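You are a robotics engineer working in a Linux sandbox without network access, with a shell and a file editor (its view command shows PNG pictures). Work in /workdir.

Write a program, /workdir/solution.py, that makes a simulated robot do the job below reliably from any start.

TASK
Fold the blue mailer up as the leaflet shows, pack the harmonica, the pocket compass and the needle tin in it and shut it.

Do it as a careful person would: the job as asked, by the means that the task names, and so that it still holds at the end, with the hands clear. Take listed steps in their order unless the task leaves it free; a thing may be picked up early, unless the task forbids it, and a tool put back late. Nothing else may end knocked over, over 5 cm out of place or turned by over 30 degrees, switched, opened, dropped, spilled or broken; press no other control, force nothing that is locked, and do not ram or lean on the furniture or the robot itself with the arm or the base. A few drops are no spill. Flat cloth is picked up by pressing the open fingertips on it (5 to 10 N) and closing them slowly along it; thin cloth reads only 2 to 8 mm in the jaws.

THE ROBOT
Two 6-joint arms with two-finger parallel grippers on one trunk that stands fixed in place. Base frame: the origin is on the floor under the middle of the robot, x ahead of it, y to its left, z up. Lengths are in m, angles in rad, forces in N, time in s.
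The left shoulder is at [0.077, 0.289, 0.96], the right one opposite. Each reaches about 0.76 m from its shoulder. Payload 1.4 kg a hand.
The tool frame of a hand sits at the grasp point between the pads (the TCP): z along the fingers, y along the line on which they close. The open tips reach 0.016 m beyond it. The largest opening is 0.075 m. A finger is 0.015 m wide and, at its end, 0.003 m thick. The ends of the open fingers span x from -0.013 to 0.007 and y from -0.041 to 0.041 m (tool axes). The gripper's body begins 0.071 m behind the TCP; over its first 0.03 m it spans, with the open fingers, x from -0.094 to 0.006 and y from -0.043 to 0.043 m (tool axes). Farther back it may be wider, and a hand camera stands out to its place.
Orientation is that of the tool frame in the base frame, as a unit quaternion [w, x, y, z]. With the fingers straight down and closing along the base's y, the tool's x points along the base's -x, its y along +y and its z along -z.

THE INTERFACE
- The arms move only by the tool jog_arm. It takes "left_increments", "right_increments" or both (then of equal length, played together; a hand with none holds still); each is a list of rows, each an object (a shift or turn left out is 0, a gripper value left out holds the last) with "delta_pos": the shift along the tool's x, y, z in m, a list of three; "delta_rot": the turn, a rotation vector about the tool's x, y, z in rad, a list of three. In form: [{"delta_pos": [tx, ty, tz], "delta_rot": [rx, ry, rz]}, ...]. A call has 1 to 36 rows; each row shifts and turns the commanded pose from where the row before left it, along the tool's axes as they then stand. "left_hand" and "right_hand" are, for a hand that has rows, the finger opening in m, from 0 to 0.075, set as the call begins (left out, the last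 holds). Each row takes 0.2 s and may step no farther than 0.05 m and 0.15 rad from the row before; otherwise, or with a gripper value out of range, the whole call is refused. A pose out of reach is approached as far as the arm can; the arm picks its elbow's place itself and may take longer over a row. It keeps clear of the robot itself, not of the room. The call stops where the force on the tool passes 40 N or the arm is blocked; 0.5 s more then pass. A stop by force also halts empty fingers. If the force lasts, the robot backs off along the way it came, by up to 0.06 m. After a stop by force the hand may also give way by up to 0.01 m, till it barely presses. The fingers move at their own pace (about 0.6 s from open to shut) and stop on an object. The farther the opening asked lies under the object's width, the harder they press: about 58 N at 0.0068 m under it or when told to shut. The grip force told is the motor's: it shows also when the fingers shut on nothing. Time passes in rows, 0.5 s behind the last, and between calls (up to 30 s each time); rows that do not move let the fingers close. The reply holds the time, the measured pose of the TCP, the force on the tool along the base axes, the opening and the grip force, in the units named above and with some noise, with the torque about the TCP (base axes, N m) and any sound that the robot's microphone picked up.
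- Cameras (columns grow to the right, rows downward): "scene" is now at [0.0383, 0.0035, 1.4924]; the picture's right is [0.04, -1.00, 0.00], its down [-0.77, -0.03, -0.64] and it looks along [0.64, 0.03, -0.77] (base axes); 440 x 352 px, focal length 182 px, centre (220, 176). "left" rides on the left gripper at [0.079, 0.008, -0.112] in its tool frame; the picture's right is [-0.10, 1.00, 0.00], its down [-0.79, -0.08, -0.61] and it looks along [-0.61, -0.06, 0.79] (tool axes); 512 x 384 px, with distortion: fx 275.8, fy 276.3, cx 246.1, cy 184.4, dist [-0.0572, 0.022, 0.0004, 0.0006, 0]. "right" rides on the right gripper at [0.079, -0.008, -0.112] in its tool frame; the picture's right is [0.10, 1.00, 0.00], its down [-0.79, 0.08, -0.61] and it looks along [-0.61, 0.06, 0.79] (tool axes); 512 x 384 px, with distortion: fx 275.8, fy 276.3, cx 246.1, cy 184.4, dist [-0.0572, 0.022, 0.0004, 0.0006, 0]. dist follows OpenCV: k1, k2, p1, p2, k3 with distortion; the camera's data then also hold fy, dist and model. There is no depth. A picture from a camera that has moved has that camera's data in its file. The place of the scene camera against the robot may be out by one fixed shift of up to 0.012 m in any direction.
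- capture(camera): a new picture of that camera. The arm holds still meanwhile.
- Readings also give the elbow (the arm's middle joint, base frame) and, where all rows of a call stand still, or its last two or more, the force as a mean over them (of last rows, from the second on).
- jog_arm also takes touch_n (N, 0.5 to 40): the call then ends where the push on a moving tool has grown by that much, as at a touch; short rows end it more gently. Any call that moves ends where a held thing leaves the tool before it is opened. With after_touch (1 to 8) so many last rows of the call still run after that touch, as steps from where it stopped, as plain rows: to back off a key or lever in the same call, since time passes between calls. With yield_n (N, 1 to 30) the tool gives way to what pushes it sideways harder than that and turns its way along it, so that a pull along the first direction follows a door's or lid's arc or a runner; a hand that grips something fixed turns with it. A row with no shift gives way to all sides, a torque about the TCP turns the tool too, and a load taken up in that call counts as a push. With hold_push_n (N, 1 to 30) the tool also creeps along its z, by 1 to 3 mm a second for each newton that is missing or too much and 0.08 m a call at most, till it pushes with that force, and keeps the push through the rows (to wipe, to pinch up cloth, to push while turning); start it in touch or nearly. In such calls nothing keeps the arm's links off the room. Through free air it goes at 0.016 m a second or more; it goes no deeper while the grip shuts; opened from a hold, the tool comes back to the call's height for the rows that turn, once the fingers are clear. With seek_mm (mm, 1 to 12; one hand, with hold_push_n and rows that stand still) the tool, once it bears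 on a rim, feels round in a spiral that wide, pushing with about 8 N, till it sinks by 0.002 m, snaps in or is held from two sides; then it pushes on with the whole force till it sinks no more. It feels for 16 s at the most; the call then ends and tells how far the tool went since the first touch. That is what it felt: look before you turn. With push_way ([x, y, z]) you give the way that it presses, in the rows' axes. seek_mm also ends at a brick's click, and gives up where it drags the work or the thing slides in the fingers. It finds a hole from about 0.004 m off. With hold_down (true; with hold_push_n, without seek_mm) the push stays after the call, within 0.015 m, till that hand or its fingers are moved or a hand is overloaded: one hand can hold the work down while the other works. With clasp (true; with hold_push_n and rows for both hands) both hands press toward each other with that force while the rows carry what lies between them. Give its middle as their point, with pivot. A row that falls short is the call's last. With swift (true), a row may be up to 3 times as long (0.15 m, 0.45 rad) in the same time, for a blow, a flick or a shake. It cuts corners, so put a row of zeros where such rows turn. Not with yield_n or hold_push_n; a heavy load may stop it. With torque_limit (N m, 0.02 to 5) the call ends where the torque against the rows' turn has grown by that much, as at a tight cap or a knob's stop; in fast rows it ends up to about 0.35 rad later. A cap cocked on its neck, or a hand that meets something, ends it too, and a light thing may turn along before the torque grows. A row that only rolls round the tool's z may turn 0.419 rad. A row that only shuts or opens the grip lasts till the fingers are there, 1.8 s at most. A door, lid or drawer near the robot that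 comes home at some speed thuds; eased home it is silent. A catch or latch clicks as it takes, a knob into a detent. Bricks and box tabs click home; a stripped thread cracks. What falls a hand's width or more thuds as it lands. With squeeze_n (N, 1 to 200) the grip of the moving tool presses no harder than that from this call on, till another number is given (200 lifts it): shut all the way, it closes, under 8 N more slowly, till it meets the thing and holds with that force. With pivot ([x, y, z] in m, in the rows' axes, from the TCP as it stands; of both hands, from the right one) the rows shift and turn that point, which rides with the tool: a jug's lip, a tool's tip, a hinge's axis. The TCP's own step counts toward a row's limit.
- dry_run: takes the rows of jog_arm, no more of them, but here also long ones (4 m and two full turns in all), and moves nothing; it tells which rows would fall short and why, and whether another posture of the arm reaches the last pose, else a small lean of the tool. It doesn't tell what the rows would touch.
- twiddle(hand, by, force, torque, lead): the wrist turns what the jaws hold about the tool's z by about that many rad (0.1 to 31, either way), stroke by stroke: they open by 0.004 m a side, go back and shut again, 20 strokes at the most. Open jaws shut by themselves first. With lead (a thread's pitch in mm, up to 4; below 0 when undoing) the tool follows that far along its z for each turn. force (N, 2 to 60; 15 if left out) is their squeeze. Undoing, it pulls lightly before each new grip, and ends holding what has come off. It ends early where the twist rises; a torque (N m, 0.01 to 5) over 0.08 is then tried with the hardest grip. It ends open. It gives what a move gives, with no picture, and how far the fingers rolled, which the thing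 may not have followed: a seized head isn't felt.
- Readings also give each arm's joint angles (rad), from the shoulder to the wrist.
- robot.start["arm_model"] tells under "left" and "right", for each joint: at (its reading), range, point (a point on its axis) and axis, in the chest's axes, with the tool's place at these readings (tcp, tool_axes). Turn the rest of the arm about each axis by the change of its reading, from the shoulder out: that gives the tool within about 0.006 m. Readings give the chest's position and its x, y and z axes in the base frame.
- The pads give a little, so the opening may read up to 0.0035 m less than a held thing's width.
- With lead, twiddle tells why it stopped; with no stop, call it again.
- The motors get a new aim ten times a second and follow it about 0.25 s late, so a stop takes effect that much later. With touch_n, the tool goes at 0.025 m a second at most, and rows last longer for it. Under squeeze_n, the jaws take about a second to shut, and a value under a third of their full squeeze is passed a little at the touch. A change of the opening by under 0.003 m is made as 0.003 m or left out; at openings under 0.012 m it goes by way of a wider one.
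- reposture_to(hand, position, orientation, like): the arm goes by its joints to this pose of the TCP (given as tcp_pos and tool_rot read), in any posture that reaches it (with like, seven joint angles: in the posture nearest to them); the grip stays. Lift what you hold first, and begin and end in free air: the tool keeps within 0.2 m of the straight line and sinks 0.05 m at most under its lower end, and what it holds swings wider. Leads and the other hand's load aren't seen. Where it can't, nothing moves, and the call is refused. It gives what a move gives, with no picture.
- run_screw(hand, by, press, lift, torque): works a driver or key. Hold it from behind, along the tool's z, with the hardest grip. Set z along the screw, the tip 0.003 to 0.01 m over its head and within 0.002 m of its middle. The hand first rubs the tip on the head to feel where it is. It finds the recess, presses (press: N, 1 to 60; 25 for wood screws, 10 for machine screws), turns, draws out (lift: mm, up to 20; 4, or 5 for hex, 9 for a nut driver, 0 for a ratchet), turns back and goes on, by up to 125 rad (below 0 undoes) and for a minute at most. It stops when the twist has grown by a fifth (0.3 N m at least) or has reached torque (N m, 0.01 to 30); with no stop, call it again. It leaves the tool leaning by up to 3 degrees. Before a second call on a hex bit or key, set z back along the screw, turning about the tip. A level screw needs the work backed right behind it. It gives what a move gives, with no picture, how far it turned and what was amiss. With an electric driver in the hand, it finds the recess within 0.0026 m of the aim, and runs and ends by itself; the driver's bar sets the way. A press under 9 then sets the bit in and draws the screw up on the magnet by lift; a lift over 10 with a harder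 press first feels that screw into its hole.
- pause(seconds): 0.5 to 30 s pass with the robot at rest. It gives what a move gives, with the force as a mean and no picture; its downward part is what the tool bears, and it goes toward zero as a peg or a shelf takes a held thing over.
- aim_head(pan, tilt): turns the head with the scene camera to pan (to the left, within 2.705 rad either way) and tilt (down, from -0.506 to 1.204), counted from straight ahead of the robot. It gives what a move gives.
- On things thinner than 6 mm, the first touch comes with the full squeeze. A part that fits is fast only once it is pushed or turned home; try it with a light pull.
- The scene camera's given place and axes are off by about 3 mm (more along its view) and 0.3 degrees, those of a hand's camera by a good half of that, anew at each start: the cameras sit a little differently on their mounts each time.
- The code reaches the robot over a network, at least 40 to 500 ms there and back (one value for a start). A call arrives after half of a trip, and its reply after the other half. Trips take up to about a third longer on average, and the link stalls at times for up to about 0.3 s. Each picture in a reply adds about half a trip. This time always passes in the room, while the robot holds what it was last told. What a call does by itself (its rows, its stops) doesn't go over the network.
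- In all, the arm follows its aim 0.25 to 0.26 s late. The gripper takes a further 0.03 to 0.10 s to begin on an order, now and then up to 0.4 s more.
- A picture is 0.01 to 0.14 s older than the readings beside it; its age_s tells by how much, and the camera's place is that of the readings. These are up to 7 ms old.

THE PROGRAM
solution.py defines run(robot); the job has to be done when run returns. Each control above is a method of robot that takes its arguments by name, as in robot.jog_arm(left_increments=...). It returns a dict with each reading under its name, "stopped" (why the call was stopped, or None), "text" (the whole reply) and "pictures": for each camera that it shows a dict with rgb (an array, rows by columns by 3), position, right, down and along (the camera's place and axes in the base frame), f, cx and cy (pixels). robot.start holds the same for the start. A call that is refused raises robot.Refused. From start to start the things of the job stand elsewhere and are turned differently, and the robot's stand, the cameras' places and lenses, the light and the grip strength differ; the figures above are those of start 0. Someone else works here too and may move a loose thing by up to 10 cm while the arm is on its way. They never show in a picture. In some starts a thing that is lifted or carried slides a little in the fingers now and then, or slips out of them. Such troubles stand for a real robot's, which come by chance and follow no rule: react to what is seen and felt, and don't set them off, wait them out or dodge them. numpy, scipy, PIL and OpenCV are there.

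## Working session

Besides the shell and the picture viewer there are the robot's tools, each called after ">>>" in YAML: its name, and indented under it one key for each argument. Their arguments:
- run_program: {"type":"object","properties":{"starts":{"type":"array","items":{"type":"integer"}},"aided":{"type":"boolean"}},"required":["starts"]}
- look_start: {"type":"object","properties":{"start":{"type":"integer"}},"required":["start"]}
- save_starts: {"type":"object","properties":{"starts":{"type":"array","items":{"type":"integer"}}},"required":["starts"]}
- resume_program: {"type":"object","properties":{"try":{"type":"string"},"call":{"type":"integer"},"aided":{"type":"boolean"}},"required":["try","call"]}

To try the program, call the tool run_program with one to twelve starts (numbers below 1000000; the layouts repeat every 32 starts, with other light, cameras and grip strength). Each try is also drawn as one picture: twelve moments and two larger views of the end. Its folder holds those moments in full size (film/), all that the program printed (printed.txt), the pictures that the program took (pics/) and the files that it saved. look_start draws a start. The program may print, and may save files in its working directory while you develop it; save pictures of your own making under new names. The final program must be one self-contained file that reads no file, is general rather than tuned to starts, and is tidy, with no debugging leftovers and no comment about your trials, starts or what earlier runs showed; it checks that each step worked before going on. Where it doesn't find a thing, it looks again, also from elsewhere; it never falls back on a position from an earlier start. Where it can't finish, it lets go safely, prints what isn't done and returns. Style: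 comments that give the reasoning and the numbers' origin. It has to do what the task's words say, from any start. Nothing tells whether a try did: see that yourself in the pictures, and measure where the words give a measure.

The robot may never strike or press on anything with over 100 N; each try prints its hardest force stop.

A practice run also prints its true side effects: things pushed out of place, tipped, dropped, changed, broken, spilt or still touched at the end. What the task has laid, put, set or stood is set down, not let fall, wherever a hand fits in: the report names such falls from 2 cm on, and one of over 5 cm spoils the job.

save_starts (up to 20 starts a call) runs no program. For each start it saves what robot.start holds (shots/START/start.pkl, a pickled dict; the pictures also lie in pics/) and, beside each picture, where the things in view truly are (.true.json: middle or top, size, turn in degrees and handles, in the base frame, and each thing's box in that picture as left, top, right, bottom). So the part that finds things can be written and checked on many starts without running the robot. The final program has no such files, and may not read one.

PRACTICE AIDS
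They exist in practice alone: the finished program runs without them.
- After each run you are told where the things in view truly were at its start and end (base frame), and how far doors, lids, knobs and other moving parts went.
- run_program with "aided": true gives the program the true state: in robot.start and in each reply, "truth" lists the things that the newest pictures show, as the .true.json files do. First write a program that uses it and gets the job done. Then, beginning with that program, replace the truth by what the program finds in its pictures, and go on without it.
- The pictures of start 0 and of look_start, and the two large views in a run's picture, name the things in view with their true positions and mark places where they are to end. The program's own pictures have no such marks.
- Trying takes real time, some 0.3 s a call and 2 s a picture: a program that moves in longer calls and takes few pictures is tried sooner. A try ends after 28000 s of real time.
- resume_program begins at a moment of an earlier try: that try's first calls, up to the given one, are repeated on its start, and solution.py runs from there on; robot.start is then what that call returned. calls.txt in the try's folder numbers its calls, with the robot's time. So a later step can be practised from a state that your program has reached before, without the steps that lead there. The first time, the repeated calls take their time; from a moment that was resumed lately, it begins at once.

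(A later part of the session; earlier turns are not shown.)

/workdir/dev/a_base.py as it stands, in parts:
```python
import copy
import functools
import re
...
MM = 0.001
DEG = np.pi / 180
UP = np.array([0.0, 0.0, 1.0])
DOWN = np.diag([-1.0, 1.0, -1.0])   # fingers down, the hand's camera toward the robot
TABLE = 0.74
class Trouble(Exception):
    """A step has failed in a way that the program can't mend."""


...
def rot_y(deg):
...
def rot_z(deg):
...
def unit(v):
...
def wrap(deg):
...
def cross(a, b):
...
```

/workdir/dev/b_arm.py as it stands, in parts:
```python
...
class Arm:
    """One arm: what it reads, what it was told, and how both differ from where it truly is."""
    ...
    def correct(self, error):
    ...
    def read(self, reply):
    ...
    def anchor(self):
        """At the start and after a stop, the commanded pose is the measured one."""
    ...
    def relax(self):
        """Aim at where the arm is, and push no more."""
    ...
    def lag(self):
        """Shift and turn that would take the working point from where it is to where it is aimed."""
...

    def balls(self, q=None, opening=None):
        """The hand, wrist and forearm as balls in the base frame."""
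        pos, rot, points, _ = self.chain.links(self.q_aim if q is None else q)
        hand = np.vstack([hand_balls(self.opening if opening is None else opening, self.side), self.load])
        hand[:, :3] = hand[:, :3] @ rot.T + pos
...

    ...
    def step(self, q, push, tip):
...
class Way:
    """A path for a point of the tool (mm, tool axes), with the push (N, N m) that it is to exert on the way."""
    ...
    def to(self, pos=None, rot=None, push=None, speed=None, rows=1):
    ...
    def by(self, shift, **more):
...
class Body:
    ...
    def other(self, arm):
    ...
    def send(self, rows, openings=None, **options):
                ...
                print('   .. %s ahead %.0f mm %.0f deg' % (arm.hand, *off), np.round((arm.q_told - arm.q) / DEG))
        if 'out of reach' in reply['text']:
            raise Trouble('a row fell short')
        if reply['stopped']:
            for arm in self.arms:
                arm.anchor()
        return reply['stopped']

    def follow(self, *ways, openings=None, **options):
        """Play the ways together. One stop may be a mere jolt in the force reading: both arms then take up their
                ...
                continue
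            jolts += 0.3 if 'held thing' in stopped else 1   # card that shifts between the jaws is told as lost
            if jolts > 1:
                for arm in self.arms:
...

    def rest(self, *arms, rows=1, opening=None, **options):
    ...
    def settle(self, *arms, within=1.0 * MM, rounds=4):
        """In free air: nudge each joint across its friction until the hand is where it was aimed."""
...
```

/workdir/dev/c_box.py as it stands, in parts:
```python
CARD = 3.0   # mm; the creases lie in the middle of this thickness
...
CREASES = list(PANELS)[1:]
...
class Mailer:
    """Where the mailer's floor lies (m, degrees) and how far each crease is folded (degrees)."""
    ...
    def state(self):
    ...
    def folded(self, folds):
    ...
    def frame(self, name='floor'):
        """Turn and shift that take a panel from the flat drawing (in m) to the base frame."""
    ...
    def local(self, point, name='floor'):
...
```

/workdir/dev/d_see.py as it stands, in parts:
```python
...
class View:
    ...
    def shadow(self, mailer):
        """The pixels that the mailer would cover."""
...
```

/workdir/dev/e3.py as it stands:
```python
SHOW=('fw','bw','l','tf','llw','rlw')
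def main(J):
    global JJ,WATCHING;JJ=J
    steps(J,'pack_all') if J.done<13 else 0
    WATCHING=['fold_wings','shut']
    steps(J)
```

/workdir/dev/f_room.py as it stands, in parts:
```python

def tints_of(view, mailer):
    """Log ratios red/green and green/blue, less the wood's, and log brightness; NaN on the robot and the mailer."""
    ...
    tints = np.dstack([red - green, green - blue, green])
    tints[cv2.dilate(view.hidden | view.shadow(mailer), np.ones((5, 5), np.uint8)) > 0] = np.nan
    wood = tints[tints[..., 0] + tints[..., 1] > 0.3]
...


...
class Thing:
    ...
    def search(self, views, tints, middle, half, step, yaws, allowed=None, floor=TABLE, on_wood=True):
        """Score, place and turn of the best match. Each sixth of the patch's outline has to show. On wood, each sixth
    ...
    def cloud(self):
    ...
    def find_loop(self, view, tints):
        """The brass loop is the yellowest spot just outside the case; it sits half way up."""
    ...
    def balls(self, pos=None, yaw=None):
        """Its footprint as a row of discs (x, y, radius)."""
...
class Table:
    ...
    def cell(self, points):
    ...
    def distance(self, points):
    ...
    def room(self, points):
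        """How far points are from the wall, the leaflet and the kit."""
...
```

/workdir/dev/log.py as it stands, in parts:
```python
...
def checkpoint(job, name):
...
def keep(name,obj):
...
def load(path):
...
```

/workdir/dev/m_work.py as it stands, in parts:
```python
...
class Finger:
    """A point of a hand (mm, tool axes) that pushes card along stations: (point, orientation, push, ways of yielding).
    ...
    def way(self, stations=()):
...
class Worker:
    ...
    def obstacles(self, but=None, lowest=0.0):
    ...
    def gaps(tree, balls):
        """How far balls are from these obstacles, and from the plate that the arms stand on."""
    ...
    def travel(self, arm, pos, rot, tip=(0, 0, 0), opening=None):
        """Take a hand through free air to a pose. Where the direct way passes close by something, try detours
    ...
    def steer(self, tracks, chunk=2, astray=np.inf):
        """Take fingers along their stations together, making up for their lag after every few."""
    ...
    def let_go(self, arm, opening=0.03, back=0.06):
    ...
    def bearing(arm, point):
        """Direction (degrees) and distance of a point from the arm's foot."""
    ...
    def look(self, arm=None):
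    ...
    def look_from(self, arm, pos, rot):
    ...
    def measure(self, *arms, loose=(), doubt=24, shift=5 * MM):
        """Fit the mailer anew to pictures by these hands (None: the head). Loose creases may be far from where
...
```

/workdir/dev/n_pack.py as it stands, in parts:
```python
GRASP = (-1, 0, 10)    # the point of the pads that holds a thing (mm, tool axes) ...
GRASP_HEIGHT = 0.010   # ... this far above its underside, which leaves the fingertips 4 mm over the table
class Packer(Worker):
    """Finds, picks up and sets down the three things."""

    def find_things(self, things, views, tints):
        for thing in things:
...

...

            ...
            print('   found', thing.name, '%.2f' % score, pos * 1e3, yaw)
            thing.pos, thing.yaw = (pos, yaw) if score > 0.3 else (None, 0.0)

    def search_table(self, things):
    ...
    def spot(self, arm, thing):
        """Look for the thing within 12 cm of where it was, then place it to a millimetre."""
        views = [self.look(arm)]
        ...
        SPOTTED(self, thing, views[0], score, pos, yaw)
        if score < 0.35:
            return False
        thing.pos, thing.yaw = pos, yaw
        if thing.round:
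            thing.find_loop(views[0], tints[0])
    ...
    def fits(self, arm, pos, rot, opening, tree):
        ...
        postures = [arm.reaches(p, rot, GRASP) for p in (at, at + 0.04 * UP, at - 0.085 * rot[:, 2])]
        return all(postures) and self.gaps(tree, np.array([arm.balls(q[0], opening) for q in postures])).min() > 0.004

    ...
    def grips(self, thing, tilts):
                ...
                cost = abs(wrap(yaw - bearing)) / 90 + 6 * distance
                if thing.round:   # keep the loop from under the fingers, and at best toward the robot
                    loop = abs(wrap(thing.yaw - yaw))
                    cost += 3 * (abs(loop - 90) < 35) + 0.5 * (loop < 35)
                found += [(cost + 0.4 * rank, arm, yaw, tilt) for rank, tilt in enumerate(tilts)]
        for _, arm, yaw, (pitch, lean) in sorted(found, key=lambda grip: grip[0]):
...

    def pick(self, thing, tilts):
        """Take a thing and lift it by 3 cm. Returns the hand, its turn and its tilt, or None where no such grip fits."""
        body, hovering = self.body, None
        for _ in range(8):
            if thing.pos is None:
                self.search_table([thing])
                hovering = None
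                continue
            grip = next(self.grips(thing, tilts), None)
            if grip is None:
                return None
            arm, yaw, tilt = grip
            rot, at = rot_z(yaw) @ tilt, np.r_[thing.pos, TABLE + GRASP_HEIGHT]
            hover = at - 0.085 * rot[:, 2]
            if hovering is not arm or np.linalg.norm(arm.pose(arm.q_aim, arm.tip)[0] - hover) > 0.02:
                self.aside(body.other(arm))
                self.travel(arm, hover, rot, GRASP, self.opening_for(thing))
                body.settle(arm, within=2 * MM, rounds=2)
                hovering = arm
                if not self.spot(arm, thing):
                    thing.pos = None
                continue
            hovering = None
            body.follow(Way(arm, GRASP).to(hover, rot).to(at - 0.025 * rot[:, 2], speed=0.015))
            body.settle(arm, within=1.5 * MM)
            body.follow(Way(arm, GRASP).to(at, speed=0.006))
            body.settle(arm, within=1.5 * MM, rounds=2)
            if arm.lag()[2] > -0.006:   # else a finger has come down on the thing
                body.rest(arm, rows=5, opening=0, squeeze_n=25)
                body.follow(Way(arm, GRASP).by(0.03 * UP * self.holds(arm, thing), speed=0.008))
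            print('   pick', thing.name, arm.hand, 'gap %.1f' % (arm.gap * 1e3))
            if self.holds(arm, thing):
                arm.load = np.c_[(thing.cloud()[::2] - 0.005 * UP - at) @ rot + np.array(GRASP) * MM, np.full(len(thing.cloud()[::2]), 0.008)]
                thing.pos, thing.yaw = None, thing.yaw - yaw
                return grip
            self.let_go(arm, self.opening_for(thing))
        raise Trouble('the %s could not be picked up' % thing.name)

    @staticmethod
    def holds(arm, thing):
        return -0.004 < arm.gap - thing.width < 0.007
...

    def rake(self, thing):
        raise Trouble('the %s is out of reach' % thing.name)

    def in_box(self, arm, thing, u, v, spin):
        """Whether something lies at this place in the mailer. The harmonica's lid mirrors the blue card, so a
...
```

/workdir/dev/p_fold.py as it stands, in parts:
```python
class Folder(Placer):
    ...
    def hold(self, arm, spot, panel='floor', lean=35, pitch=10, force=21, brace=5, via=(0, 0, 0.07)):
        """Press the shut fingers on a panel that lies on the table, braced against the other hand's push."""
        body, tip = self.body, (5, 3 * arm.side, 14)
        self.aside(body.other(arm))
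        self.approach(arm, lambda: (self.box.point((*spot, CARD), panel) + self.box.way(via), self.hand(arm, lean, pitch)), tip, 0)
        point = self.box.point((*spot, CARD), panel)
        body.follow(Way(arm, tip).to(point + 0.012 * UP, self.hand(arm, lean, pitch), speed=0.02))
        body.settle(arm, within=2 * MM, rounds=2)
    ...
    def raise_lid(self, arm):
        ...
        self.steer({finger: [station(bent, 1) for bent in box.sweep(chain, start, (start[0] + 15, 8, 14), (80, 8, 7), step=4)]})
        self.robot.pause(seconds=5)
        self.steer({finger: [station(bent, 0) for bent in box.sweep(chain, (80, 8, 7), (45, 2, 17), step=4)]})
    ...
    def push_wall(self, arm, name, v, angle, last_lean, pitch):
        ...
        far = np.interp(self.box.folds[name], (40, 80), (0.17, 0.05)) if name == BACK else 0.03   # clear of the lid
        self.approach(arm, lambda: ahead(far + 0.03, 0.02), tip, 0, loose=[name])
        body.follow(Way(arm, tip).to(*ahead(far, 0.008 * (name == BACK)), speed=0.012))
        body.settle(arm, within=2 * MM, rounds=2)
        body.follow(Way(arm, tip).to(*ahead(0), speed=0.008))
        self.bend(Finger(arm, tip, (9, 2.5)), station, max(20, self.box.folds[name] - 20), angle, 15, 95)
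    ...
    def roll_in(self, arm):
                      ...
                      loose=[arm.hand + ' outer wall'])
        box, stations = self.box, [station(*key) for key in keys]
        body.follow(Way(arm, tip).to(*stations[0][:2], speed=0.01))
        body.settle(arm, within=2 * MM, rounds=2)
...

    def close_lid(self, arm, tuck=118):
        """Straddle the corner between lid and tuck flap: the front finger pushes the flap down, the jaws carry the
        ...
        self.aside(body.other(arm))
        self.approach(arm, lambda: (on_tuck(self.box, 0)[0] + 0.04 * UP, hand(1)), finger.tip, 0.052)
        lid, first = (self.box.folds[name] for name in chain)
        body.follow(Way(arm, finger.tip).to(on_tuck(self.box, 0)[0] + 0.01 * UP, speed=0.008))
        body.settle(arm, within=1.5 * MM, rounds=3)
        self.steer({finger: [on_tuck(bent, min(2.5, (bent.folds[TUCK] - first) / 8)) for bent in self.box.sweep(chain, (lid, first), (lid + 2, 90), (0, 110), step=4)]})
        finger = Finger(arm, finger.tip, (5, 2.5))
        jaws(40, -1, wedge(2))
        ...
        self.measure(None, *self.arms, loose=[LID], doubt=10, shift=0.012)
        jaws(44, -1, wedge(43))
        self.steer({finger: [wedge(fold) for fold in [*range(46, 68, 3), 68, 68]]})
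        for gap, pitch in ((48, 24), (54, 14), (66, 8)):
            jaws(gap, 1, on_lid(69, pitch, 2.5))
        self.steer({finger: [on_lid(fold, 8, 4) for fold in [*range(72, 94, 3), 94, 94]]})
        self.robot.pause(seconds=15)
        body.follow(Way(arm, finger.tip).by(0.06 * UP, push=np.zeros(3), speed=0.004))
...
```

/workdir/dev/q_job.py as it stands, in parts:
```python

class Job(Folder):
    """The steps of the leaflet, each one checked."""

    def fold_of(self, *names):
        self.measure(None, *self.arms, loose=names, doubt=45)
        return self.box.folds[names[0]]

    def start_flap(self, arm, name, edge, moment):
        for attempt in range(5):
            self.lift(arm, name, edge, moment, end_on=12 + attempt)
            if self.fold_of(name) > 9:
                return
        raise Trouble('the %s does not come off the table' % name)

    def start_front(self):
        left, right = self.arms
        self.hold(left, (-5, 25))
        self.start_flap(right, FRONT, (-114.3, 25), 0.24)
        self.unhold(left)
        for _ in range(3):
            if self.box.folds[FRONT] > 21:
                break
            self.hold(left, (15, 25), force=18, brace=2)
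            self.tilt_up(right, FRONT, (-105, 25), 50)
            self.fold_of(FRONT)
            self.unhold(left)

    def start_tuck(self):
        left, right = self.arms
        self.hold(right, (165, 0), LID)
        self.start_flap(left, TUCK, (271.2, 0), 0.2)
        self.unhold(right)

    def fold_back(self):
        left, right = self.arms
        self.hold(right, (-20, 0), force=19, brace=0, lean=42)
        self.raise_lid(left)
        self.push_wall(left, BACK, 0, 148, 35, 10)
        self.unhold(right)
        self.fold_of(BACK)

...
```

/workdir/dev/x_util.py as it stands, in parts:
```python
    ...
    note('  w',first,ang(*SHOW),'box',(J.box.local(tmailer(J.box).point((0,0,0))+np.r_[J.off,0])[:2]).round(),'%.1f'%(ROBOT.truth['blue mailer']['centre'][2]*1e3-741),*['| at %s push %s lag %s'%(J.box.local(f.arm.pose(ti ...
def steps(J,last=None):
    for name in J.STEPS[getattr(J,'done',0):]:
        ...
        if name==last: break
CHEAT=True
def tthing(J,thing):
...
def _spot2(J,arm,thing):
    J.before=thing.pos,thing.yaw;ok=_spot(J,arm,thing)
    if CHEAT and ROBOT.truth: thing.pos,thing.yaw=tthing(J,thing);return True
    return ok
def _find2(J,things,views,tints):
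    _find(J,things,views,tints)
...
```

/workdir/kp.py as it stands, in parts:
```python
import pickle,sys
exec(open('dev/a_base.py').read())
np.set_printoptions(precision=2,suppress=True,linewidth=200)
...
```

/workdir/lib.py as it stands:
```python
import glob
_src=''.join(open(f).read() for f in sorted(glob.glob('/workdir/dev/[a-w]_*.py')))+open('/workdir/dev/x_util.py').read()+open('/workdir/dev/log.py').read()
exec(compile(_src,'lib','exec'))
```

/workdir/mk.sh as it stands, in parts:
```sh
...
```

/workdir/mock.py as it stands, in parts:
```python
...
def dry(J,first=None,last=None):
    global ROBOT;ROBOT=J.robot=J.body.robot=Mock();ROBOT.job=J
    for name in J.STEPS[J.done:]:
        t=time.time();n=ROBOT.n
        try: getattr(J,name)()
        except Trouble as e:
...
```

```bash
cd /workdir; python3 - <<'E'
import re
# ---------------- b_arm
s=open('dev/b_arm.py').read()
s=s.replace('''        if 'out of reach' in reply['text']:
            raise Trouble('a row fell short')
''','''        if 'out of reach' in reply['text']:
            for arm in rows:
                self.reset(arm, reply)
            raise Trouble('an arm could not follow its path')
''')
s=s.replace('''    def follow(self, *ways, openings=None, **options):''','''    def reset(self, arm, reply):
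        """After a row has fallen short, the commanded pose is unknown: set it to the measured one."""
        pose = (reply[arm.hand + reading] for reading in ('_tcp_pos', '_tool_rot', '_joint angles'))
        with contextlib.suppress(self.robot.Refused):
            self.robot.reposture_to(hand=arm.hand, **dict(zip(('position', 'orientation', 'like'), pose)))
        arm.anchor()

    def follow(self, *ways, openings=None, **options):''')
s=s.replace('''            jolts += 0.3 if 'held thing' in stopped else 1   # card that shifts between the jaws is told as lost
''','''            # Card that shifts between the jaws is told as lost, too; that only counts for a thing that is carried.
            jolts += 1 if 'held thing' not in stopped else 2 if any(len(way.arm.load) for way in ways) else 0.3
''')
open('dev/b_arm.py','w').write(s)
s=open('dev/a_base.py').read()
s=s.replace('import copy\n','import contextlib\nimport copy\n').replace('"""A step has failed in a way that the program can\'t mend."""','"""A step has failed."""')
open('dev/a_base.py','w').write(s)

# ---------------- n_pack
s=open('dev/n_pack.py').read()
s=s.replace('''    """Finds, picks up and sets down the three things."""
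''','''    """Finds, picks up and sets down the three things."""
    grip = None   # of the thing that is being carried: the thing, the hand, its turn on the table and its tilt
''')
s=s.replace("if score > 0.3 else (None, 0.0)","if score > 0.35 else (None, 0.0)")
s=s.replace('''        if score < 0.35:
            return False
        thing.pos, thing.yaw = pos, yaw
''','''        if score < 0.3:
            return False
        thing.pos, thing.yaw = pos, yaw
''')
s=s.replace('''                if thing.round:   # keep the loop from under the fingers, and at best toward the robot
                    loop = abs(wrap(thing.yaw - yaw))
                    cost += 3 * (abs(loop - 90) < 35) + 0.5 * (loop < 35)
''','''                if thing.round:   # keep the loop from under the fingers; aslant, it needs no room in the mailer
                    aside = abs(abs(wrap(thing.yaw - yaw)) - 90)
                    cost += 3 * (aside < 35) + 1 * (aside > 58)
''')
a=s.index('    def pick(self');b=s.index('    def rake(')
s=s[:a]+'''    def pick(self, thing, tilts):
        """Take a thing and lift it by 3 cm. Returns how far ahead of the pads it sits, or None where no such grip fits."""
        body, hovering = self.body, None
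        for _ in range(12):
            if thing.pos is None:
                self.search_table([thing])
                hovering = None
            if thing.pos is None:
                raise Trouble('the %s is not on the table' % thing.name)
            grip = next(self.grips(thing, tilts), None)
            if grip is None:
                return None
            arm, yaw, tilt = grip
            rot, at = rot_z(yaw) @ tilt, np.r_[thing.pos, TABLE + GRASP_HEIGHT]
            hover = at - 0.085 * rot[:, 2]
            if hovering is not arm or np.linalg.norm(arm.pose(arm.q_aim, arm.tip)[0] - hover) > 0.02:
                self.aside(body.other(arm))
                self.travel(arm, hover, rot, GRASP, self.opening_for(thing))
                body.settle(arm, within=2 * MM, rounds=2)
                hovering = arm
                self.spot(arm, thing)
                continue
            hovering = None
            body.follow(Way(arm, GRASP).to(hover, rot).to(at - 0.025 * rot[:, 2], speed=0.015))
            body.settle(arm, within=1.5 * MM)
            body.follow(Way(arm, GRASP).to(at, speed=0.006))
            body.settle(arm, within=1.5 * MM, rounds=2)
            if arm.lag()[2] > -0.006:   # else a finger has come down on the thing
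                body.rest(arm, rows=5, opening=0, squeeze_n=25)
                body.follow(Way(arm, GRASP).by(0.03 * UP * self.holds(arm, thing), speed=0.008))
            print('   pick', thing.name, arm.hand, 'gap %.1f' % (arm.gap * 1e3))
            if not self.holds(arm, thing):
                self.let_go(arm, self.opening_for(thing), back=0.085)
                continue
            spots = (thing.cloud()[::2] - 0.005 * UP - at) @ rot + np.array(GRASP) * MM
            arm.load, self.grip = np.c_[spots, np.full(len(spots), 0.008)], (thing, *grip)
            thing.pos, thing.yaw = None, thing.yaw - yaw
            ahead = self.offset(arm, thing)
            if abs(ahead) < thing.length / 6:
                return ahead
            self.lay(at[:2], yaw)   # so far from the pads, it would soon slip out
        raise Trouble('the %s could not be picked up' % thing.name)

    @staticmethod
    def holds(arm, thing):
        return -0.004 < arm.gap - thing.width < 0.007

    def offset(self, arm, thing):
        """How far ahead of the pads' middle the held thing sits. The fingers hide much of its outline."""
        self.body.settle(arm, within=3 * MM, rounds=1)
        view, (pos, rot) = self.look(arm), arm.pose(tip=np.array(GRASP) * MM)
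        ahead = unit(cross(rot[:, 1], UP))
        score, seen, _ = thing.search([view], [tints_of(view)], pos[:2], 0.025, MM, [np.arctan2(ahead[1], ahead[0]) / DEG],
                                      lambda places: np.abs((places - pos[:2]) @ rot[:2, 1]) < 0.004, pos[2] - GRASP_HEIGHT, on_wood=False)
        IN_HAND(self, thing, view, score, (seen - pos[:2]) @ ahead[:2], pos, ahead)
        return (seen - pos[:2]) @ ahead[:2] if score > 0.13 else 0.0

    def set_down(self, at, rot, opening, nudge=(0, 0, 0)):
        """Lower the carried thing the last bit and open the fingers."""
        body, (thing, arm, _, _) = self.body, self.grip
        body.follow(Way(arm, GRASP).to(at + 0.008 * UP, rot, speed=0.008))
        body.settle(arm, within=1.5 * MM, rounds=2)
        body.follow(Way(arm, GRASP).to(at + 0.002 * UP, speed=0.004).to(at + nudge, speed=0.003))
        if not self.holds(arm, thing):
            raise Trouble('the %s has slipped from the fingers' % thing.name)
        arm.load, self.grip = Arm.load, None
        body.rest(arm, rows=3, opening=opening, squeeze_n=200)

    def lay(self, pos, yaw):
        """Put the carried thing on the table, and see where it has come to lie."""
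        thing, arm, _, tilt = self.grip
        rot, at = rot_z(yaw) @ tilt, np.r_[pos, TABLE + GRASP_HEIGHT]
        self.travel(arm, at + 0.03 * UP, rot, GRASP)
        self.set_down(at, rot, self.opening_for(thing))
        self.body.follow(Way(arm, GRASP).by(-0.085 * rot[:, 2], speed=0.015))
        thing.pos, thing.yaw = pos, thing.yaw + yaw
        self.spot(arm, thing)

    def put_away(self, keep_out):
        """Lay the carried thing at the nearest place that keeps off these points and where the hand can take it again."""
        (thing, arm, _, tilt), table = self.grip, self.table
        taken = table.distance(np.vstack([keep_out] + [other.cloud()[:, :2] for other in self.things if other.pos is not None]))
        places, tree = table.places[::2, ::2].reshape(-1, 2), self.obstacles(lowest=0.008)
        reach = np.linalg.norm(places - arm.chain.point[0, :2], axis=1)
        places = places[(reach < 0.53) & (reach > 0.25) & (table.room(places) > 0.06) & (taken[table.cell(places)] > thing.width / 2 + 0.015)]
        cost = np.linalg.norm(places - arm.pose()[0][:2], axis=1) - 2 * np.minimum(taken[table.cell(places)], 0.06)
        for pos in places[np.argsort(cost)]:
            yaw = self.bearing(arm, pos)[0]
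            discs = thing.balls(pos, yaw)
            if ((taken[table.cell(discs)] > discs[:, 2] + 0.012) & (discs[:, 0] - discs[:, 2] > table.edge + 0.015)).all() and \\
                    all(self.fits(arm, pos, rot_z(yaw) @ t, self.opening_for(thing), tree) for t in (tilt, rot_y(-22) @ DOWN)):
                print('   park', thing.name, pos * 1e3)
                return self.lay(pos, yaw)
        self.lay(arm.pose(tip=np.array(GRASP) * MM)[0][:2], self.grip[2])

    def park(self, thing, keep_out):
        """Move a thing out of the way, with any grip that fits."""
        if self.pick(thing, [(22, 0), (10, 0), (0, 0), (32, 0), (10, 10), (10, -10), (42, 0), (10, 20), (10, -20)]) is None:
            self.rake(thing)
        else:
            self.put_away(keep_out)

'''+s[b:]
s=s.replace("return all(postures) and self.gaps(tree, np.array([arm.balls(q[0], opening) for q in postures])).min() > 0.004",
 "return all(postures) and self.gaps(tree, np.array([arm.balls(q[0], opening, loaded=False) for q in postures])).min() > 0.004")
s=s.replace('''        """Look for the thing within 12 cm of where it was, then place it to a millimetre."""''','''        """Look for the thing within 12 cm of where it was, then place it to a millimetre; unseen, it counts as lost."""''')
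s=s.replace('''        if score < 0.3:
            return False
        thing.pos, thing.yaw = pos, yaw
        if thing.round:
            thing.find_loop(views[0], tints[0])
        return True
''','''        thing.pos, thing.yaw = pos if score > 0.3 else None, yaw
        if thing.round and score > 0.3:
            thing.find_loop(views[0], tints[0])
''')
a=s.index('    def in_box(')
s=s[:a]+'''    def in_box(self, arm, thing):
        """Whether the thing's outline shows on the mailer's floor. The harmonica's is faint, as it mirrors the card."""
        pos = self.box.point((-35, 30 * arm.side, 170))
        self.aside(self.body.other(arm))
        view = self.look_from(arm, pos, self.hand(arm, 0, np.interp(self.bearing(arm, pos)[1], (0.43, 0.55), (0, 25))))
        score, seen, yaw = thing.search([view], [tints_of(view)], self.box.point((0, 0, 0))[:2], (0.04, 0.065), 2 * MM,
                                        np.arange(-90, 90, 6), floor=TABLE + CARD * MM, on_wood=False)
        IN_BOX(self, thing, view, score, seen, yaw)
        return score > (0.35 if thing.length > 0.06 else 0.58)

    def pack(self, thing, u, v, pitch, lean=0.0):
        """Lay a thing at (u, v) on the mailer's floor: lengthwise from front to back, or with a lean across the back.
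        The last 5 mm take it toward the back, since the tuck flap needs room behind the front wall."""
        body, tilts = self.body, [(pitch, 0), (pitch - 7, 0), (pitch + 7, 0)]
        if thing.pos is None:
            self.search_table([thing])
        if thing.pos is None and any(self.in_box(arm, thing) for arm in self.arms):
            return
        for _ in range(3):
            ahead = self.pick(thing, tilts)
            if ahead is not None:
                break
            self.park(thing, self.box.cloud()[:, :2])
        else:
            raise Trouble('no grip on the %s fits into the mailer' % thing.name)
        box, (_, arm, _, tilt) = self.box, self.grip
        spin = -90 * arm.side if lean else 0
        rot = rot_z(box.yaw) @ rot_y(-lean) @ rot_z(spin) @ tilt
        at = box.point((u, v, CARD + 11 + lean / 6)) - ahead * box.way(rot_z(spin)[:, 0])
        self.travel(arm, at + box.way((-0.025, 0, 0.11)), rot, GRASP)
        body.follow(Way(arm, GRASP).to(at + 0.066 * UP, speed=0.012))
        body.settle(arm, within=1.5 * MM)
        self.set_down(at, rot, thing.width + 0.009, box.way((0.005, 0, 0)))
        body.follow(Way(arm, GRASP).by(box.way((-0.006, 0, 0.03)), speed=0.008).by(box.way((-0.024, 0, 0.08)), speed=0.012))
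        if not self.in_box(arm, thing):
            self.search_table([thing])
        if thing.pos is not None:
            raise Trouble('the %s is not in the mailer' % thing.name)
'''
open('dev/n_pack.py','w').write(s)

s=open('dev/b_arm.py').read()
s=s.replace("    def balls(self, q=None, opening=None):","    def balls(self, q=None, opening=None, loaded=True):")
s=s.replace("self.side), self.load])","self.side), self.load[:None if loaded else 0]])")
open('dev/b_arm.py','w').write(s)

s=open('dev/f_room.py').read()
s=s.replace("def tints_of(view, mailer):","def tints_of(view, mailer=None):")
s=s.replace("cv2.dilate(view.hidden | view.shadow(mailer), np.ones","cv2.dilate(view.hidden | (view.shadow(mailer) if mailer else 0), np.ones")
open('dev/f_room.py','w').write(s)

# ---------------- p_fold
s=open('dev/p_fold.py').read()
a=s.index('    def close_lid(')
t=s[a:]
t=t.replace('tuck=118','tuck=121').replace('''        finger = Finger(arm, finger.tip, (5, 2.5))''','''        finger = Finger(arm, finger.tip, (6, 6))''')
t=t.replace('''        jaws(44, -1, wedge(43))
        self.steer({finger: [wedge(fold) for fold in [*range(46, 68, 3), 68, 68]]})
''','''        self.steer({finger: [wedge(fold) for fold in [40, *range(40, 62, 2)]]}, 1)
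        self.steer({finger: [wedge(fold) for fold in (62, 65, 68, 68)]})
''')
t=t.replace('self.robot.pause(seconds=15)','self.robot.pause(seconds=5)')
t+='''
    def press_lid(self, arm):
        """Press the lid down near its front edge. Returns how high above the table the fingertips have come to rest."""
        self.box = self.box.folded({LID: 90, TUCK: 90})
        self.hold(arm, (190, 15 * arm.side), LID, lean=10, pitch=15, force=14, brace=0)
        self.robot.pause(seconds=10)
        height = arm.pose(tip=arm.tip)[0][2] - TABLE
        self.unhold(arm)
        return height
'''
s=s[:a]+t
s=s.replace('''        """Press the shut fingers on a panel that lies on the table, braced against the other hand's push."""
        body, tip = self.body, (5, 3 * arm.side, 14)
        self.aside(body.other(arm))
        self.approach(arm, lambda: (self.box.point((*spot, CARD), panel) + self.box.way(via), self.hand(arm, lean, pitch)), tip, 0)
        point = self.box.point((*spot, CARD), panel)
''','''        """Press the shut fingers on a level panel, braced against the other hand's push."""
        body, tip, level = self.body, (5, 3 * arm.side, 14), self.box.folds.copy()

        def place():
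            return self.box.folded(level).point((*spot, CARD / 2), panel) + CARD / 2 * MM * UP

        self.aside(body.other(arm))
        self.approach(arm, lambda: (place() + self.box.way(via), self.hand(arm, lean, pitch)), tip, 0)
        point = place()
''')
s=s.replace('''        self.approach(arm, lambda: ahead(far + 0.03, 0.02), tip, 0, loose=[name])
''','''        self.approach(arm, lambda: ahead(far + 0.03, 0.02), tip, 0, loose=[name])
        if self.box.folds[name] < 15:
            raise Trouble('the %s lies too low to reach under it' % name)
''')
s=s.replace('''        box, stations = self.box, [station(*key) for key in keys]
''','''        if self.box.folds[arm.hand + ' outer wall'] < 20:
            raise Trouble('the %s side has not come up' % arm.hand)
        box, stations = self.box, [station(*key) for key in keys]
''')
open('dev/p_fold.py','w').write(s)

open('dev/q_job.py','w').write('''

class Job(Folder):
    """The steps of the leaflet. Each one ends with a check, and can be run again from what a failed try has left."""

    def fold_of(self, *names):
        self.measure(None, *self.arms, loose=names, doubt=45)
        return self.box.folds[names[0]]

    def check(self, name, least):
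        if self.fold_of(name) < least:
            raise Trouble('the %s stands at %.0f degrees only' % (name, self.box.folds[name]))

    def lay_out(self):
        self.clear_table()
        self.place_blank()

    def start_flap(self, holder, spot, panel, name, edge, moment):
        """Get a flat flap off the table, pressing harder on its edge with each try."""
        if self.box.folds[name] > 9:
            return
        self.hold(holder, spot, panel)
        for attempt in range(4):
            self.lift(self.body.other(holder), name, edge, moment, end_on=12 + attempt)
            if self.fold_of(name) > 9:
                return self.unhold(holder)
        raise Trouble('the %s does not come off the table' % name)

    def start_front(self):
        """Raise the front wall so far that the shut fingers get under it later, while the floor is easy to hold."""
        left, right = self.arms
        self.start_flap(left, (-5, 25), 'floor', FRONT, (-114.3, 25), 0.24)
        if self.box.folds[FRONT] <= 21:
            self.hold(left, (15, 25), force=18, brace=2)
            self.tilt_up(right, FRONT, (-105, 25), 50)
            self.check(FRONT, 21)
            self.unhold(left)

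    def fold_back(self):
        left, right = self.arms
        if self.box.folds[BACK] < 20:
            self.start_flap(right, (165, 0), LID, TUCK, (271.2, 0), 0.2)
        self.hold(right, (-20, 0), force=19, brace=0, lean=42)
        if self.box.folds[BACK] < 20:
            self.raise_lid(left)
        self.push_wall(left, BACK, 0, 148, 35, 10)
        self.unhold(right)
        self.check(BACK, 72)

    def fold_front(self):
        left, right = self.arms
        self.hold(left, (22, 36), force=20, brace=2, lean=-4, pitch=24, via=(-0.022, 0.01, 0.085))
        self.push_wall(right, FRONT, -22, 142, 56, 0)
        self.unhold(left, via=(-0.022, 0.01, 0.1))
        self.check(FRONT, 76)

    def fold_ears(self, arm):
        """The other hand turns the mailer's lid away from the robot, so that each hand has a side, and holds it."""
        holder = self.body.other(arm)
        self.pinch_front(holder)
        self.move_to(holder, self.lengthwise)
        self.press_down(holder)
        for name in (arm.hand + ' front ear', arm.hand + ' back ear'):
            if self.box.folds[name] < 60:
                self.push_flap(arm, name)
                self.check(name, 55)
        self.let_go(holder)

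    def fold_side(self, arm):
        holder, outer = self.body.other(arm), arm.hand + ' outer wall'
        if holder.hand + ' outer wall' in self.fast:
            self.pinch_side(holder)
            self.move_to(holder, self.lengthwise)
        else:
            self.pinch_ear(holder)
        self.press_down(holder)
        if self.box.folds[outer] < 25:
            self.tilt_up(arm, outer, (0, 203 * arm.side), 88, pitch=15, holder=holder)
        clicked = self.roll_in(arm)
        self.let_go(holder)
        self.check(outer, 78)
        if not clicked:
            raise Trouble('the %s side has not clicked home' % arm.hand)
        self.box = self.box.folded({name: 90 for name in (FRONT, BACK, arm.hand + ' front ear', arm.hand + ' back ear')})
        self.fast |= {arm.hand + name for name in (' outer wall', ' wall top', ' inner wall', ' front ear', ' back ear')}
        if holder.hand + ' outer wall' in self.fast:
            self.fast |= {FRONT, BACK}

    def put_in(self, thing, *place):
        """Pack a thing; first bring the mailer back if it has strayed from where both hands reach into it."""
        self.aside(*self.arms)
        self.measure(None, *self.arms)
        away = self.box.state()[:3] - self.lengthwise
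        if np.linalg.norm(away[:2]) > 0.03 or abs(away[2]) > 10:
            holder = self.left if away[1] > 0 else self.right
            self.pinch_side(holder)
            self.move_to(holder, self.lengthwise)
            self.let_go(holder, back=0.09)
            self.aside(holder)
            self.measure(None, *self.arms)
        self.pack(thing, *place)

    def fold_wing(self, arm, last):
        """While it holds the lid for the last wing, the other hand brings the mailer near and bends the tuck flap."""
        holder, name = self.body.other(arm), arm.hand + ' lid wing'
        self.pinch_tuck(holder)
        if self.box.folds[name] < 65:
            self.push_flap(arm, name)
            self.check(name, 65)
        if last:
            self.aside(arm)
            self.move_to(holder, (max(0.395, self.table.edge + 0.085), 0.03, 0))
            self.bend_tuck(holder)
        self.let_go(holder)

    def shut(self):
        if self.box.folds[LID] < 65:
            self.close_lid(self.left)
        height = self.press_lid(self.left)
        print('   lid height %.1f' % (height * 1e3))
        self.aside(*self.arms)
        self.check(LID, 72)

    def steps(self):
        """What each step is to do, the creases that it works on, and the call."""
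        (left, right), (harmonica, compass, tin) = self.arms, self.things
        return [('finding the blank and the things', [], self.take_stock),
                ('laying the blank out', [], self.lay_out),
                ('raising the front wall', [FRONT], self.start_front),
                ('folding the back wall', [BACK, LID, TUCK], self.fold_back),
                ('folding the front wall', [FRONT], self.fold_front),
                *(('folding the %s ears' % arm.hand, [arm.hand + ' front ear', arm.hand + ' back ear'], self.fold_ears, arm)
                  for arm in (right, left)),
                *(('rolling the %s side in' % arm.hand, [arm.hand + name for name in (' outer wall', ' wall top', ' inner wall')], self.fold_side, arm)
                  for arm in (right, left)),
                ('packing the harmonica', [], self.put_in, harmonica, 23, 0, 12, 19),
                ('packing the pocket compass', [], self.put_in, compass, -18, -26, 22),
                ('packing the needle tin', [], self.put_in, tin, -18, 30, 22),
                ('folding the left lid wing', ['left lid wing'], self.fold_wing, left, False),
                ('folding the right lid wing and the tuck flap', ['right lid wing', TUCK], self.fold_wing, right, True),
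                ('shutting the lid', [LID, TUCK], self.shut)]

    def withdraw(self):
        """Stop pushing, put down what is carried, let go of the card and take both hands away."""
        for arm in self.arms:
            arm.relax()
        self.body.rest(*self.arms, rows=3)
        if self.grip and self.holds(self.grip[1], self.grip[0]):
            self.put_away(self.box.cloud()[:, :2])
        self.grip = None
        for arm in self.arms:
            arm.load = Arm.load
            if arm.pose()[0][2] < TABLE + 0.2:
                with contextlib.suppress(Trouble):
                    self.let_go(arm, min(0.075, arm.gap + 0.016))
        self.aside(*self.arms)

    def insist(self, creases, step, *args):
        """Run a step; where it fails, withdraw, look at the mailer afresh and run it again, four times in all."""
        for attempt in range(4):
            try:
                if attempt and self.table:
                    self.measure(None, *self.arms, loose=creases, doubt=45, shift=0.05)
                return step(*args)
            except (Trouble, self.robot.Refused) as error:
                trouble = error
                TROUBLED(error)
            for _ in range(2):
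                with contextlib.suppress(Trouble, self.robot.Refused):
                    self.withdraw()
                    break
        raise Trouble(trouble)
''')

s=open('dev/x_util.py').read()
a=s.index('def steps(J');b=s.index('CHEAT=True')
s=s[:a]+'''NAMES='take_stock lay_out start_front fold_back fold_front right_ears left_ears right_side left_side harmonica compass tin left_wing right_wing shut'.split()
def steps(J,last=None):
    for i,(text,*step) in list(enumerate(J.steps()))[getattr(J,'done',0):]:
        name=NAMES[i];note('=====',name)
        J.insist(*step);J.done=i+1
        checkpoint(J,name)
        if name==last: break
def TROUBLED(e):
    t='%d trouble: %s @ %s'%(ROBOT.n,e,'<'.join('%s:%d'%(f.name,f.lineno) for f in _tb.extract_tb(e.__traceback__)[:0:-1]));note(t)
    import builtins;builtins.print(t[:150])
def IN_HAND(J,thing,view,score,ahead,pos,way):
    t=''
    if thing.name in ROBOT.truth: t='true %.1f z %.1f tilt %s'%((tthing(J,thing)[0]-pos[:2])@way[:2]*1e3,(ROBOT.truth[thing.name]['centre'][2]-pos[2])*1e3,ROBOT.truth[thing.name].get('tilt'))
    note('H',thing.name,'%.2f %.1f'%(score,ahead*1e3),t)
def IN_BOX(J,thing,view,score,seen,yaw):
    t=''
    if thing.name in ROBOT.truth: t='true %s'%tmailer(J.box).local(np.array(ROBOT.truth[thing.name]['centre']))
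    note('B',thing.name,'%.2f'%score,J.box.local(np.r_[seen,TABLE])[:2],yaw,t)
    if KEEP: keep('b%04d'%ROBOT.n,dict(view=view,box=J.box,name=thing.name))
'''+s[b:]
s=s.replace('CHEAT=True','CHEAT=False')
s=s.replace('''    J.before=thing.pos,thing.yaw;ok=_spot(J,arm,thing)
    if CHEAT and ROBOT.truth: thing.pos,thing.yaw=tthing(J,thing);return True
    return ok
''','''    J.before=thing.pos,thing.yaw;_spot(J,arm,thing)
    if thing.round and thing.pos is not None and thing.name in ROBOT.truth: note('   loop err',wrap(thing.yaw-tthing(J,thing)[1]))
''')
open('dev/x_util.py','w').write(s)
E
grep -n "def take_stock" -A16 dev/o_place.py | head -3; grep -n "def survey" -A6 dev/m_work.py
```

```text
10:    def take_stock(self):
11-        views = self.survey()
12-        tints = [tints_of(view, self.box) for view in views]
147:    def survey(self):
148-        """Find the flat blank, and use its known outline to calibrate the arms and the cameras."""
149-        self.aside(*self.arms)
150-        self.robot.aim_head(pan=0.0, tilt=1.05)
151-        views, high = [self.look()], []
152-        box, share = search_flat(views[0], (0.43, 0.0), 0.3, np.arange(-180, 180, 4))
153-        if share < 0.6:
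```

```bash
cd /workdir; python3 - <<'E'
s=open('dev/m_work.py').read()
s=s.replace('''        self.aside(*self.arms)
        self.robot.aim_head(''','''        for camera in self.eyes.values():
            camera.error = np.zeros(6)
        for arm in self.arms:
            arm.correct(np.zeros(12))
        self.aside(*self.arms)
        self.robot.aim_head(''')
open('dev/m_work.py','w').write(s)
s=open('mock.py').read()
s=s.replace('''    for name in J.STEPS[J.done:]:
        t=time.time();n=ROBOT.n
        try: getattr(J,name)()''','''    for name,(_,_,f,*a) in list(zip(NAMES,J.steps()))[J.done:]:
        t=time.time();n=ROBOT.n
        try: f(*a)''')
open('mock.py','w').write(s)
open('dev/e1.py','w').write('''SHOW=('fw','bw','l','tf','llw','rlw')
_rest=Body.rest
def rest(s,*a,**k):
    _rest(s,*a,**k)
    if caller(2,1)=='seat' and ROBOT.truth:
        h=a[0].hand[0];JJ.look(a[0]);A=a[0];Q=JJ.box.frame()[0].T
        note('  r',k,' '.join('%s=%.1f'%(short(n),v) for n,v in tfolds().items() if short(n) in('fw','bw',*(h+x for x in('ow','wt','iw')))),'grip',A.grip,'gap %.1f'%(A.gap*1e3),JJ.box.local(A.pose(tip=np.array((4,0,15))*MM)[0]),'lean %.1f'%(np.arcsin((Q@A.pose()[1][:,1])[2])/DEG*A.side),'F',Q@A.force)
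Body.rest=rest
def main(J):
    global JJ,WATCHING;JJ=J
    WATCHING=['close_lid'] if ROBOT.start.get('truth') else None
    steps(J)
''')
E
VERB=1; time python3 - <<'E'
import sys;sys.argv=['x']
exec(open('mock.py').read().split("if __name__")[0])
VERB=False
for p in ['runs/068_start13/state_take_stock.txt','runs/068_start22/state_take_stock.txt','runs/068_start5/state_take_stock.txt','runs/068_start24/state_take_stock.txt']:
    print('###',p);J=loadstate(p);J.choose_places();print(dry(J),ROBOT.n)
E
```

```text
### runs/068_start13/state_take_stock.txt
   edge 0.290 C 0.420 0.050 span [-430.  610.]
     ! lag r -157 hold<start_flap
     ! room l 7 pick<park
     ! room l 8 pick<pack
   lid height 65.9
True 616
### runs/068_start22/state_take_stock.txt
   edge 0.330 C 0.430 -0.030 span [-520.  520.]
TROUBLE shut the left hand cannot reach [0.5 0.  1. ] (7 mm) posture:233<travel:1078<approach:1551<close_lid:1891<shut:2035
False 562
### runs/068_start5/state_take_stock.txt
   edge 0.230 C 0.420 -0.060 span [-550.  475.]
   lid height 65.9
True 618
### runs/068_start24/state_take_stock.txt
   edge 0.285 C 0.420 -0.030 span [-520.  520.]
   lid height 65.9
True 606
real	0m35.581s
user	0m35.641s
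sys	0m0.044s
```

```bash
cd /workdir; cat > m2.py <<'E'
import sys
exec(open('mock.py').read().split("if __name__")[0])
LIM['limit']=6
for p in ['runs/068_start22/state_take_stock.txt']:
  for x,y in ((0.395,0.03),(0.395,0.07),(0.415,0.07),(0.42,0.07),(0.415,0.10),(0.43,0.10),(0.395,0.10)):
    print('###',x,y);J=loadstate(p);J.choose_places();J.done=13
    for t in J.things: t.pos=None
    J.box=Mailer(*J.lengthwise,{k:90 for k in CREASES if k not in (LID,TUCK,'right lid wing')}).folded({LID:-6,TUCK:16})
    _mv=Folder.move_to;Job.move_to=lambda s,a,pl:_mv(s,a,(x,y,0))
    print(dry(J))
E
python3 m2.py
```

```text
### 0.395 0.03
   edge 0.330 C 0.430 -0.030 span [-520.  520.]
   lid height 65.9
     ! limit l 3 travel<close_lid
     ! limit l 6 close_lid<shut
True
### 0.395 0.07
   edge 0.330 C 0.430 -0.030 span [-520.  520.]
   lid height 65.9
     ! limit l 3 travel<close_lid
True
### 0.415 0.07
   edge 0.330 C 0.430 -0.030 span [-520.  520.]
   lid height 65.9
     ! limit l 1 travel<close_lid
     ! limit l 4 close_lid<shut
True
### 0.42 0.07
   edge 0.330 C 0.430 -0.030 span [-520.  520.]
TROUBLE shut the left hand cannot reach [0.5 0.1 1. ] (10 mm) posture:233<travel:1078<approach:1551<close_lid:1891<shut:2035
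False
### 0.415 0.1
   edge 0.330 C 0.430 -0.030 span [-520.  520.]
   lid height 65.9
     ! limit l 3 travel<close_lid
     ! limit l 6 close_lid<shut
True
### 0.43 0.1
   edge 0.330 C 0.430 -0.030 span [-520.  520.]
TROUBLE shut the left hand cannot reach [0.5 0.1 1. ] (14 mm) posture:233<travel:1078<approach:1551<close_lid:1891<shut:2035
False
### 0.395 0.1
   edge 0.330 C 0.430 -0.030 span [-520.  520.]
   lid height 65.9
     ! limit l 3 travel<close_lid
True
```

```bash
cd /workdir; python3 - <<'E'
s=open('dev/p_fold.py').read()
s=s.replace("(on_tuck(self.box, 0)[0] + 0.04 * UP, hand(1)), finger.tip, 0.052)","(on_tuck(self.box, 0)[0] + 0.04 * UP, hand(10)), finger.tip, 0.052)")
s=s.replace("body.follow(Way(arm, finger.tip).to(on_tuck(self.box, 0)[0] + 0.01 * UP, speed=0.008))","body.follow(Way(arm, finger.tip).to(on_tuck(self.box, 0)[0] + 0.01 * UP, hand(1), speed=0.008))")
open('dev/p_fold.py','w').write(s)
s=open('dev/q_job.py').read()
s=s.replace("(max(0.395, self.table.edge + 0.085), 0.03, 0)","(max(0.395, self.table.edge + 0.08), 0.08, 0)")
open('dev/q_job.py','w').write(s)
E
sed -i 's/for x,y in .*/for x,y in ((0.395,0.08),(0.415,0.08),(0.43,0.08)):/' m2.py; python3 m2.py; ./mk.sh e1
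```

```text
### 0.395 0.08
   edge 0.330 C 0.430 -0.030 span [-520.  520.]
   lid height 65.9
True
### 0.415 0.08
   edge 0.330 C 0.430 -0.030 span [-520.  520.]
   lid height 65.9
True
### 0.43 0.08
   edge 0.330 C 0.430 -0.030 span [-520.  520.]
   lid height 65.9
True
```

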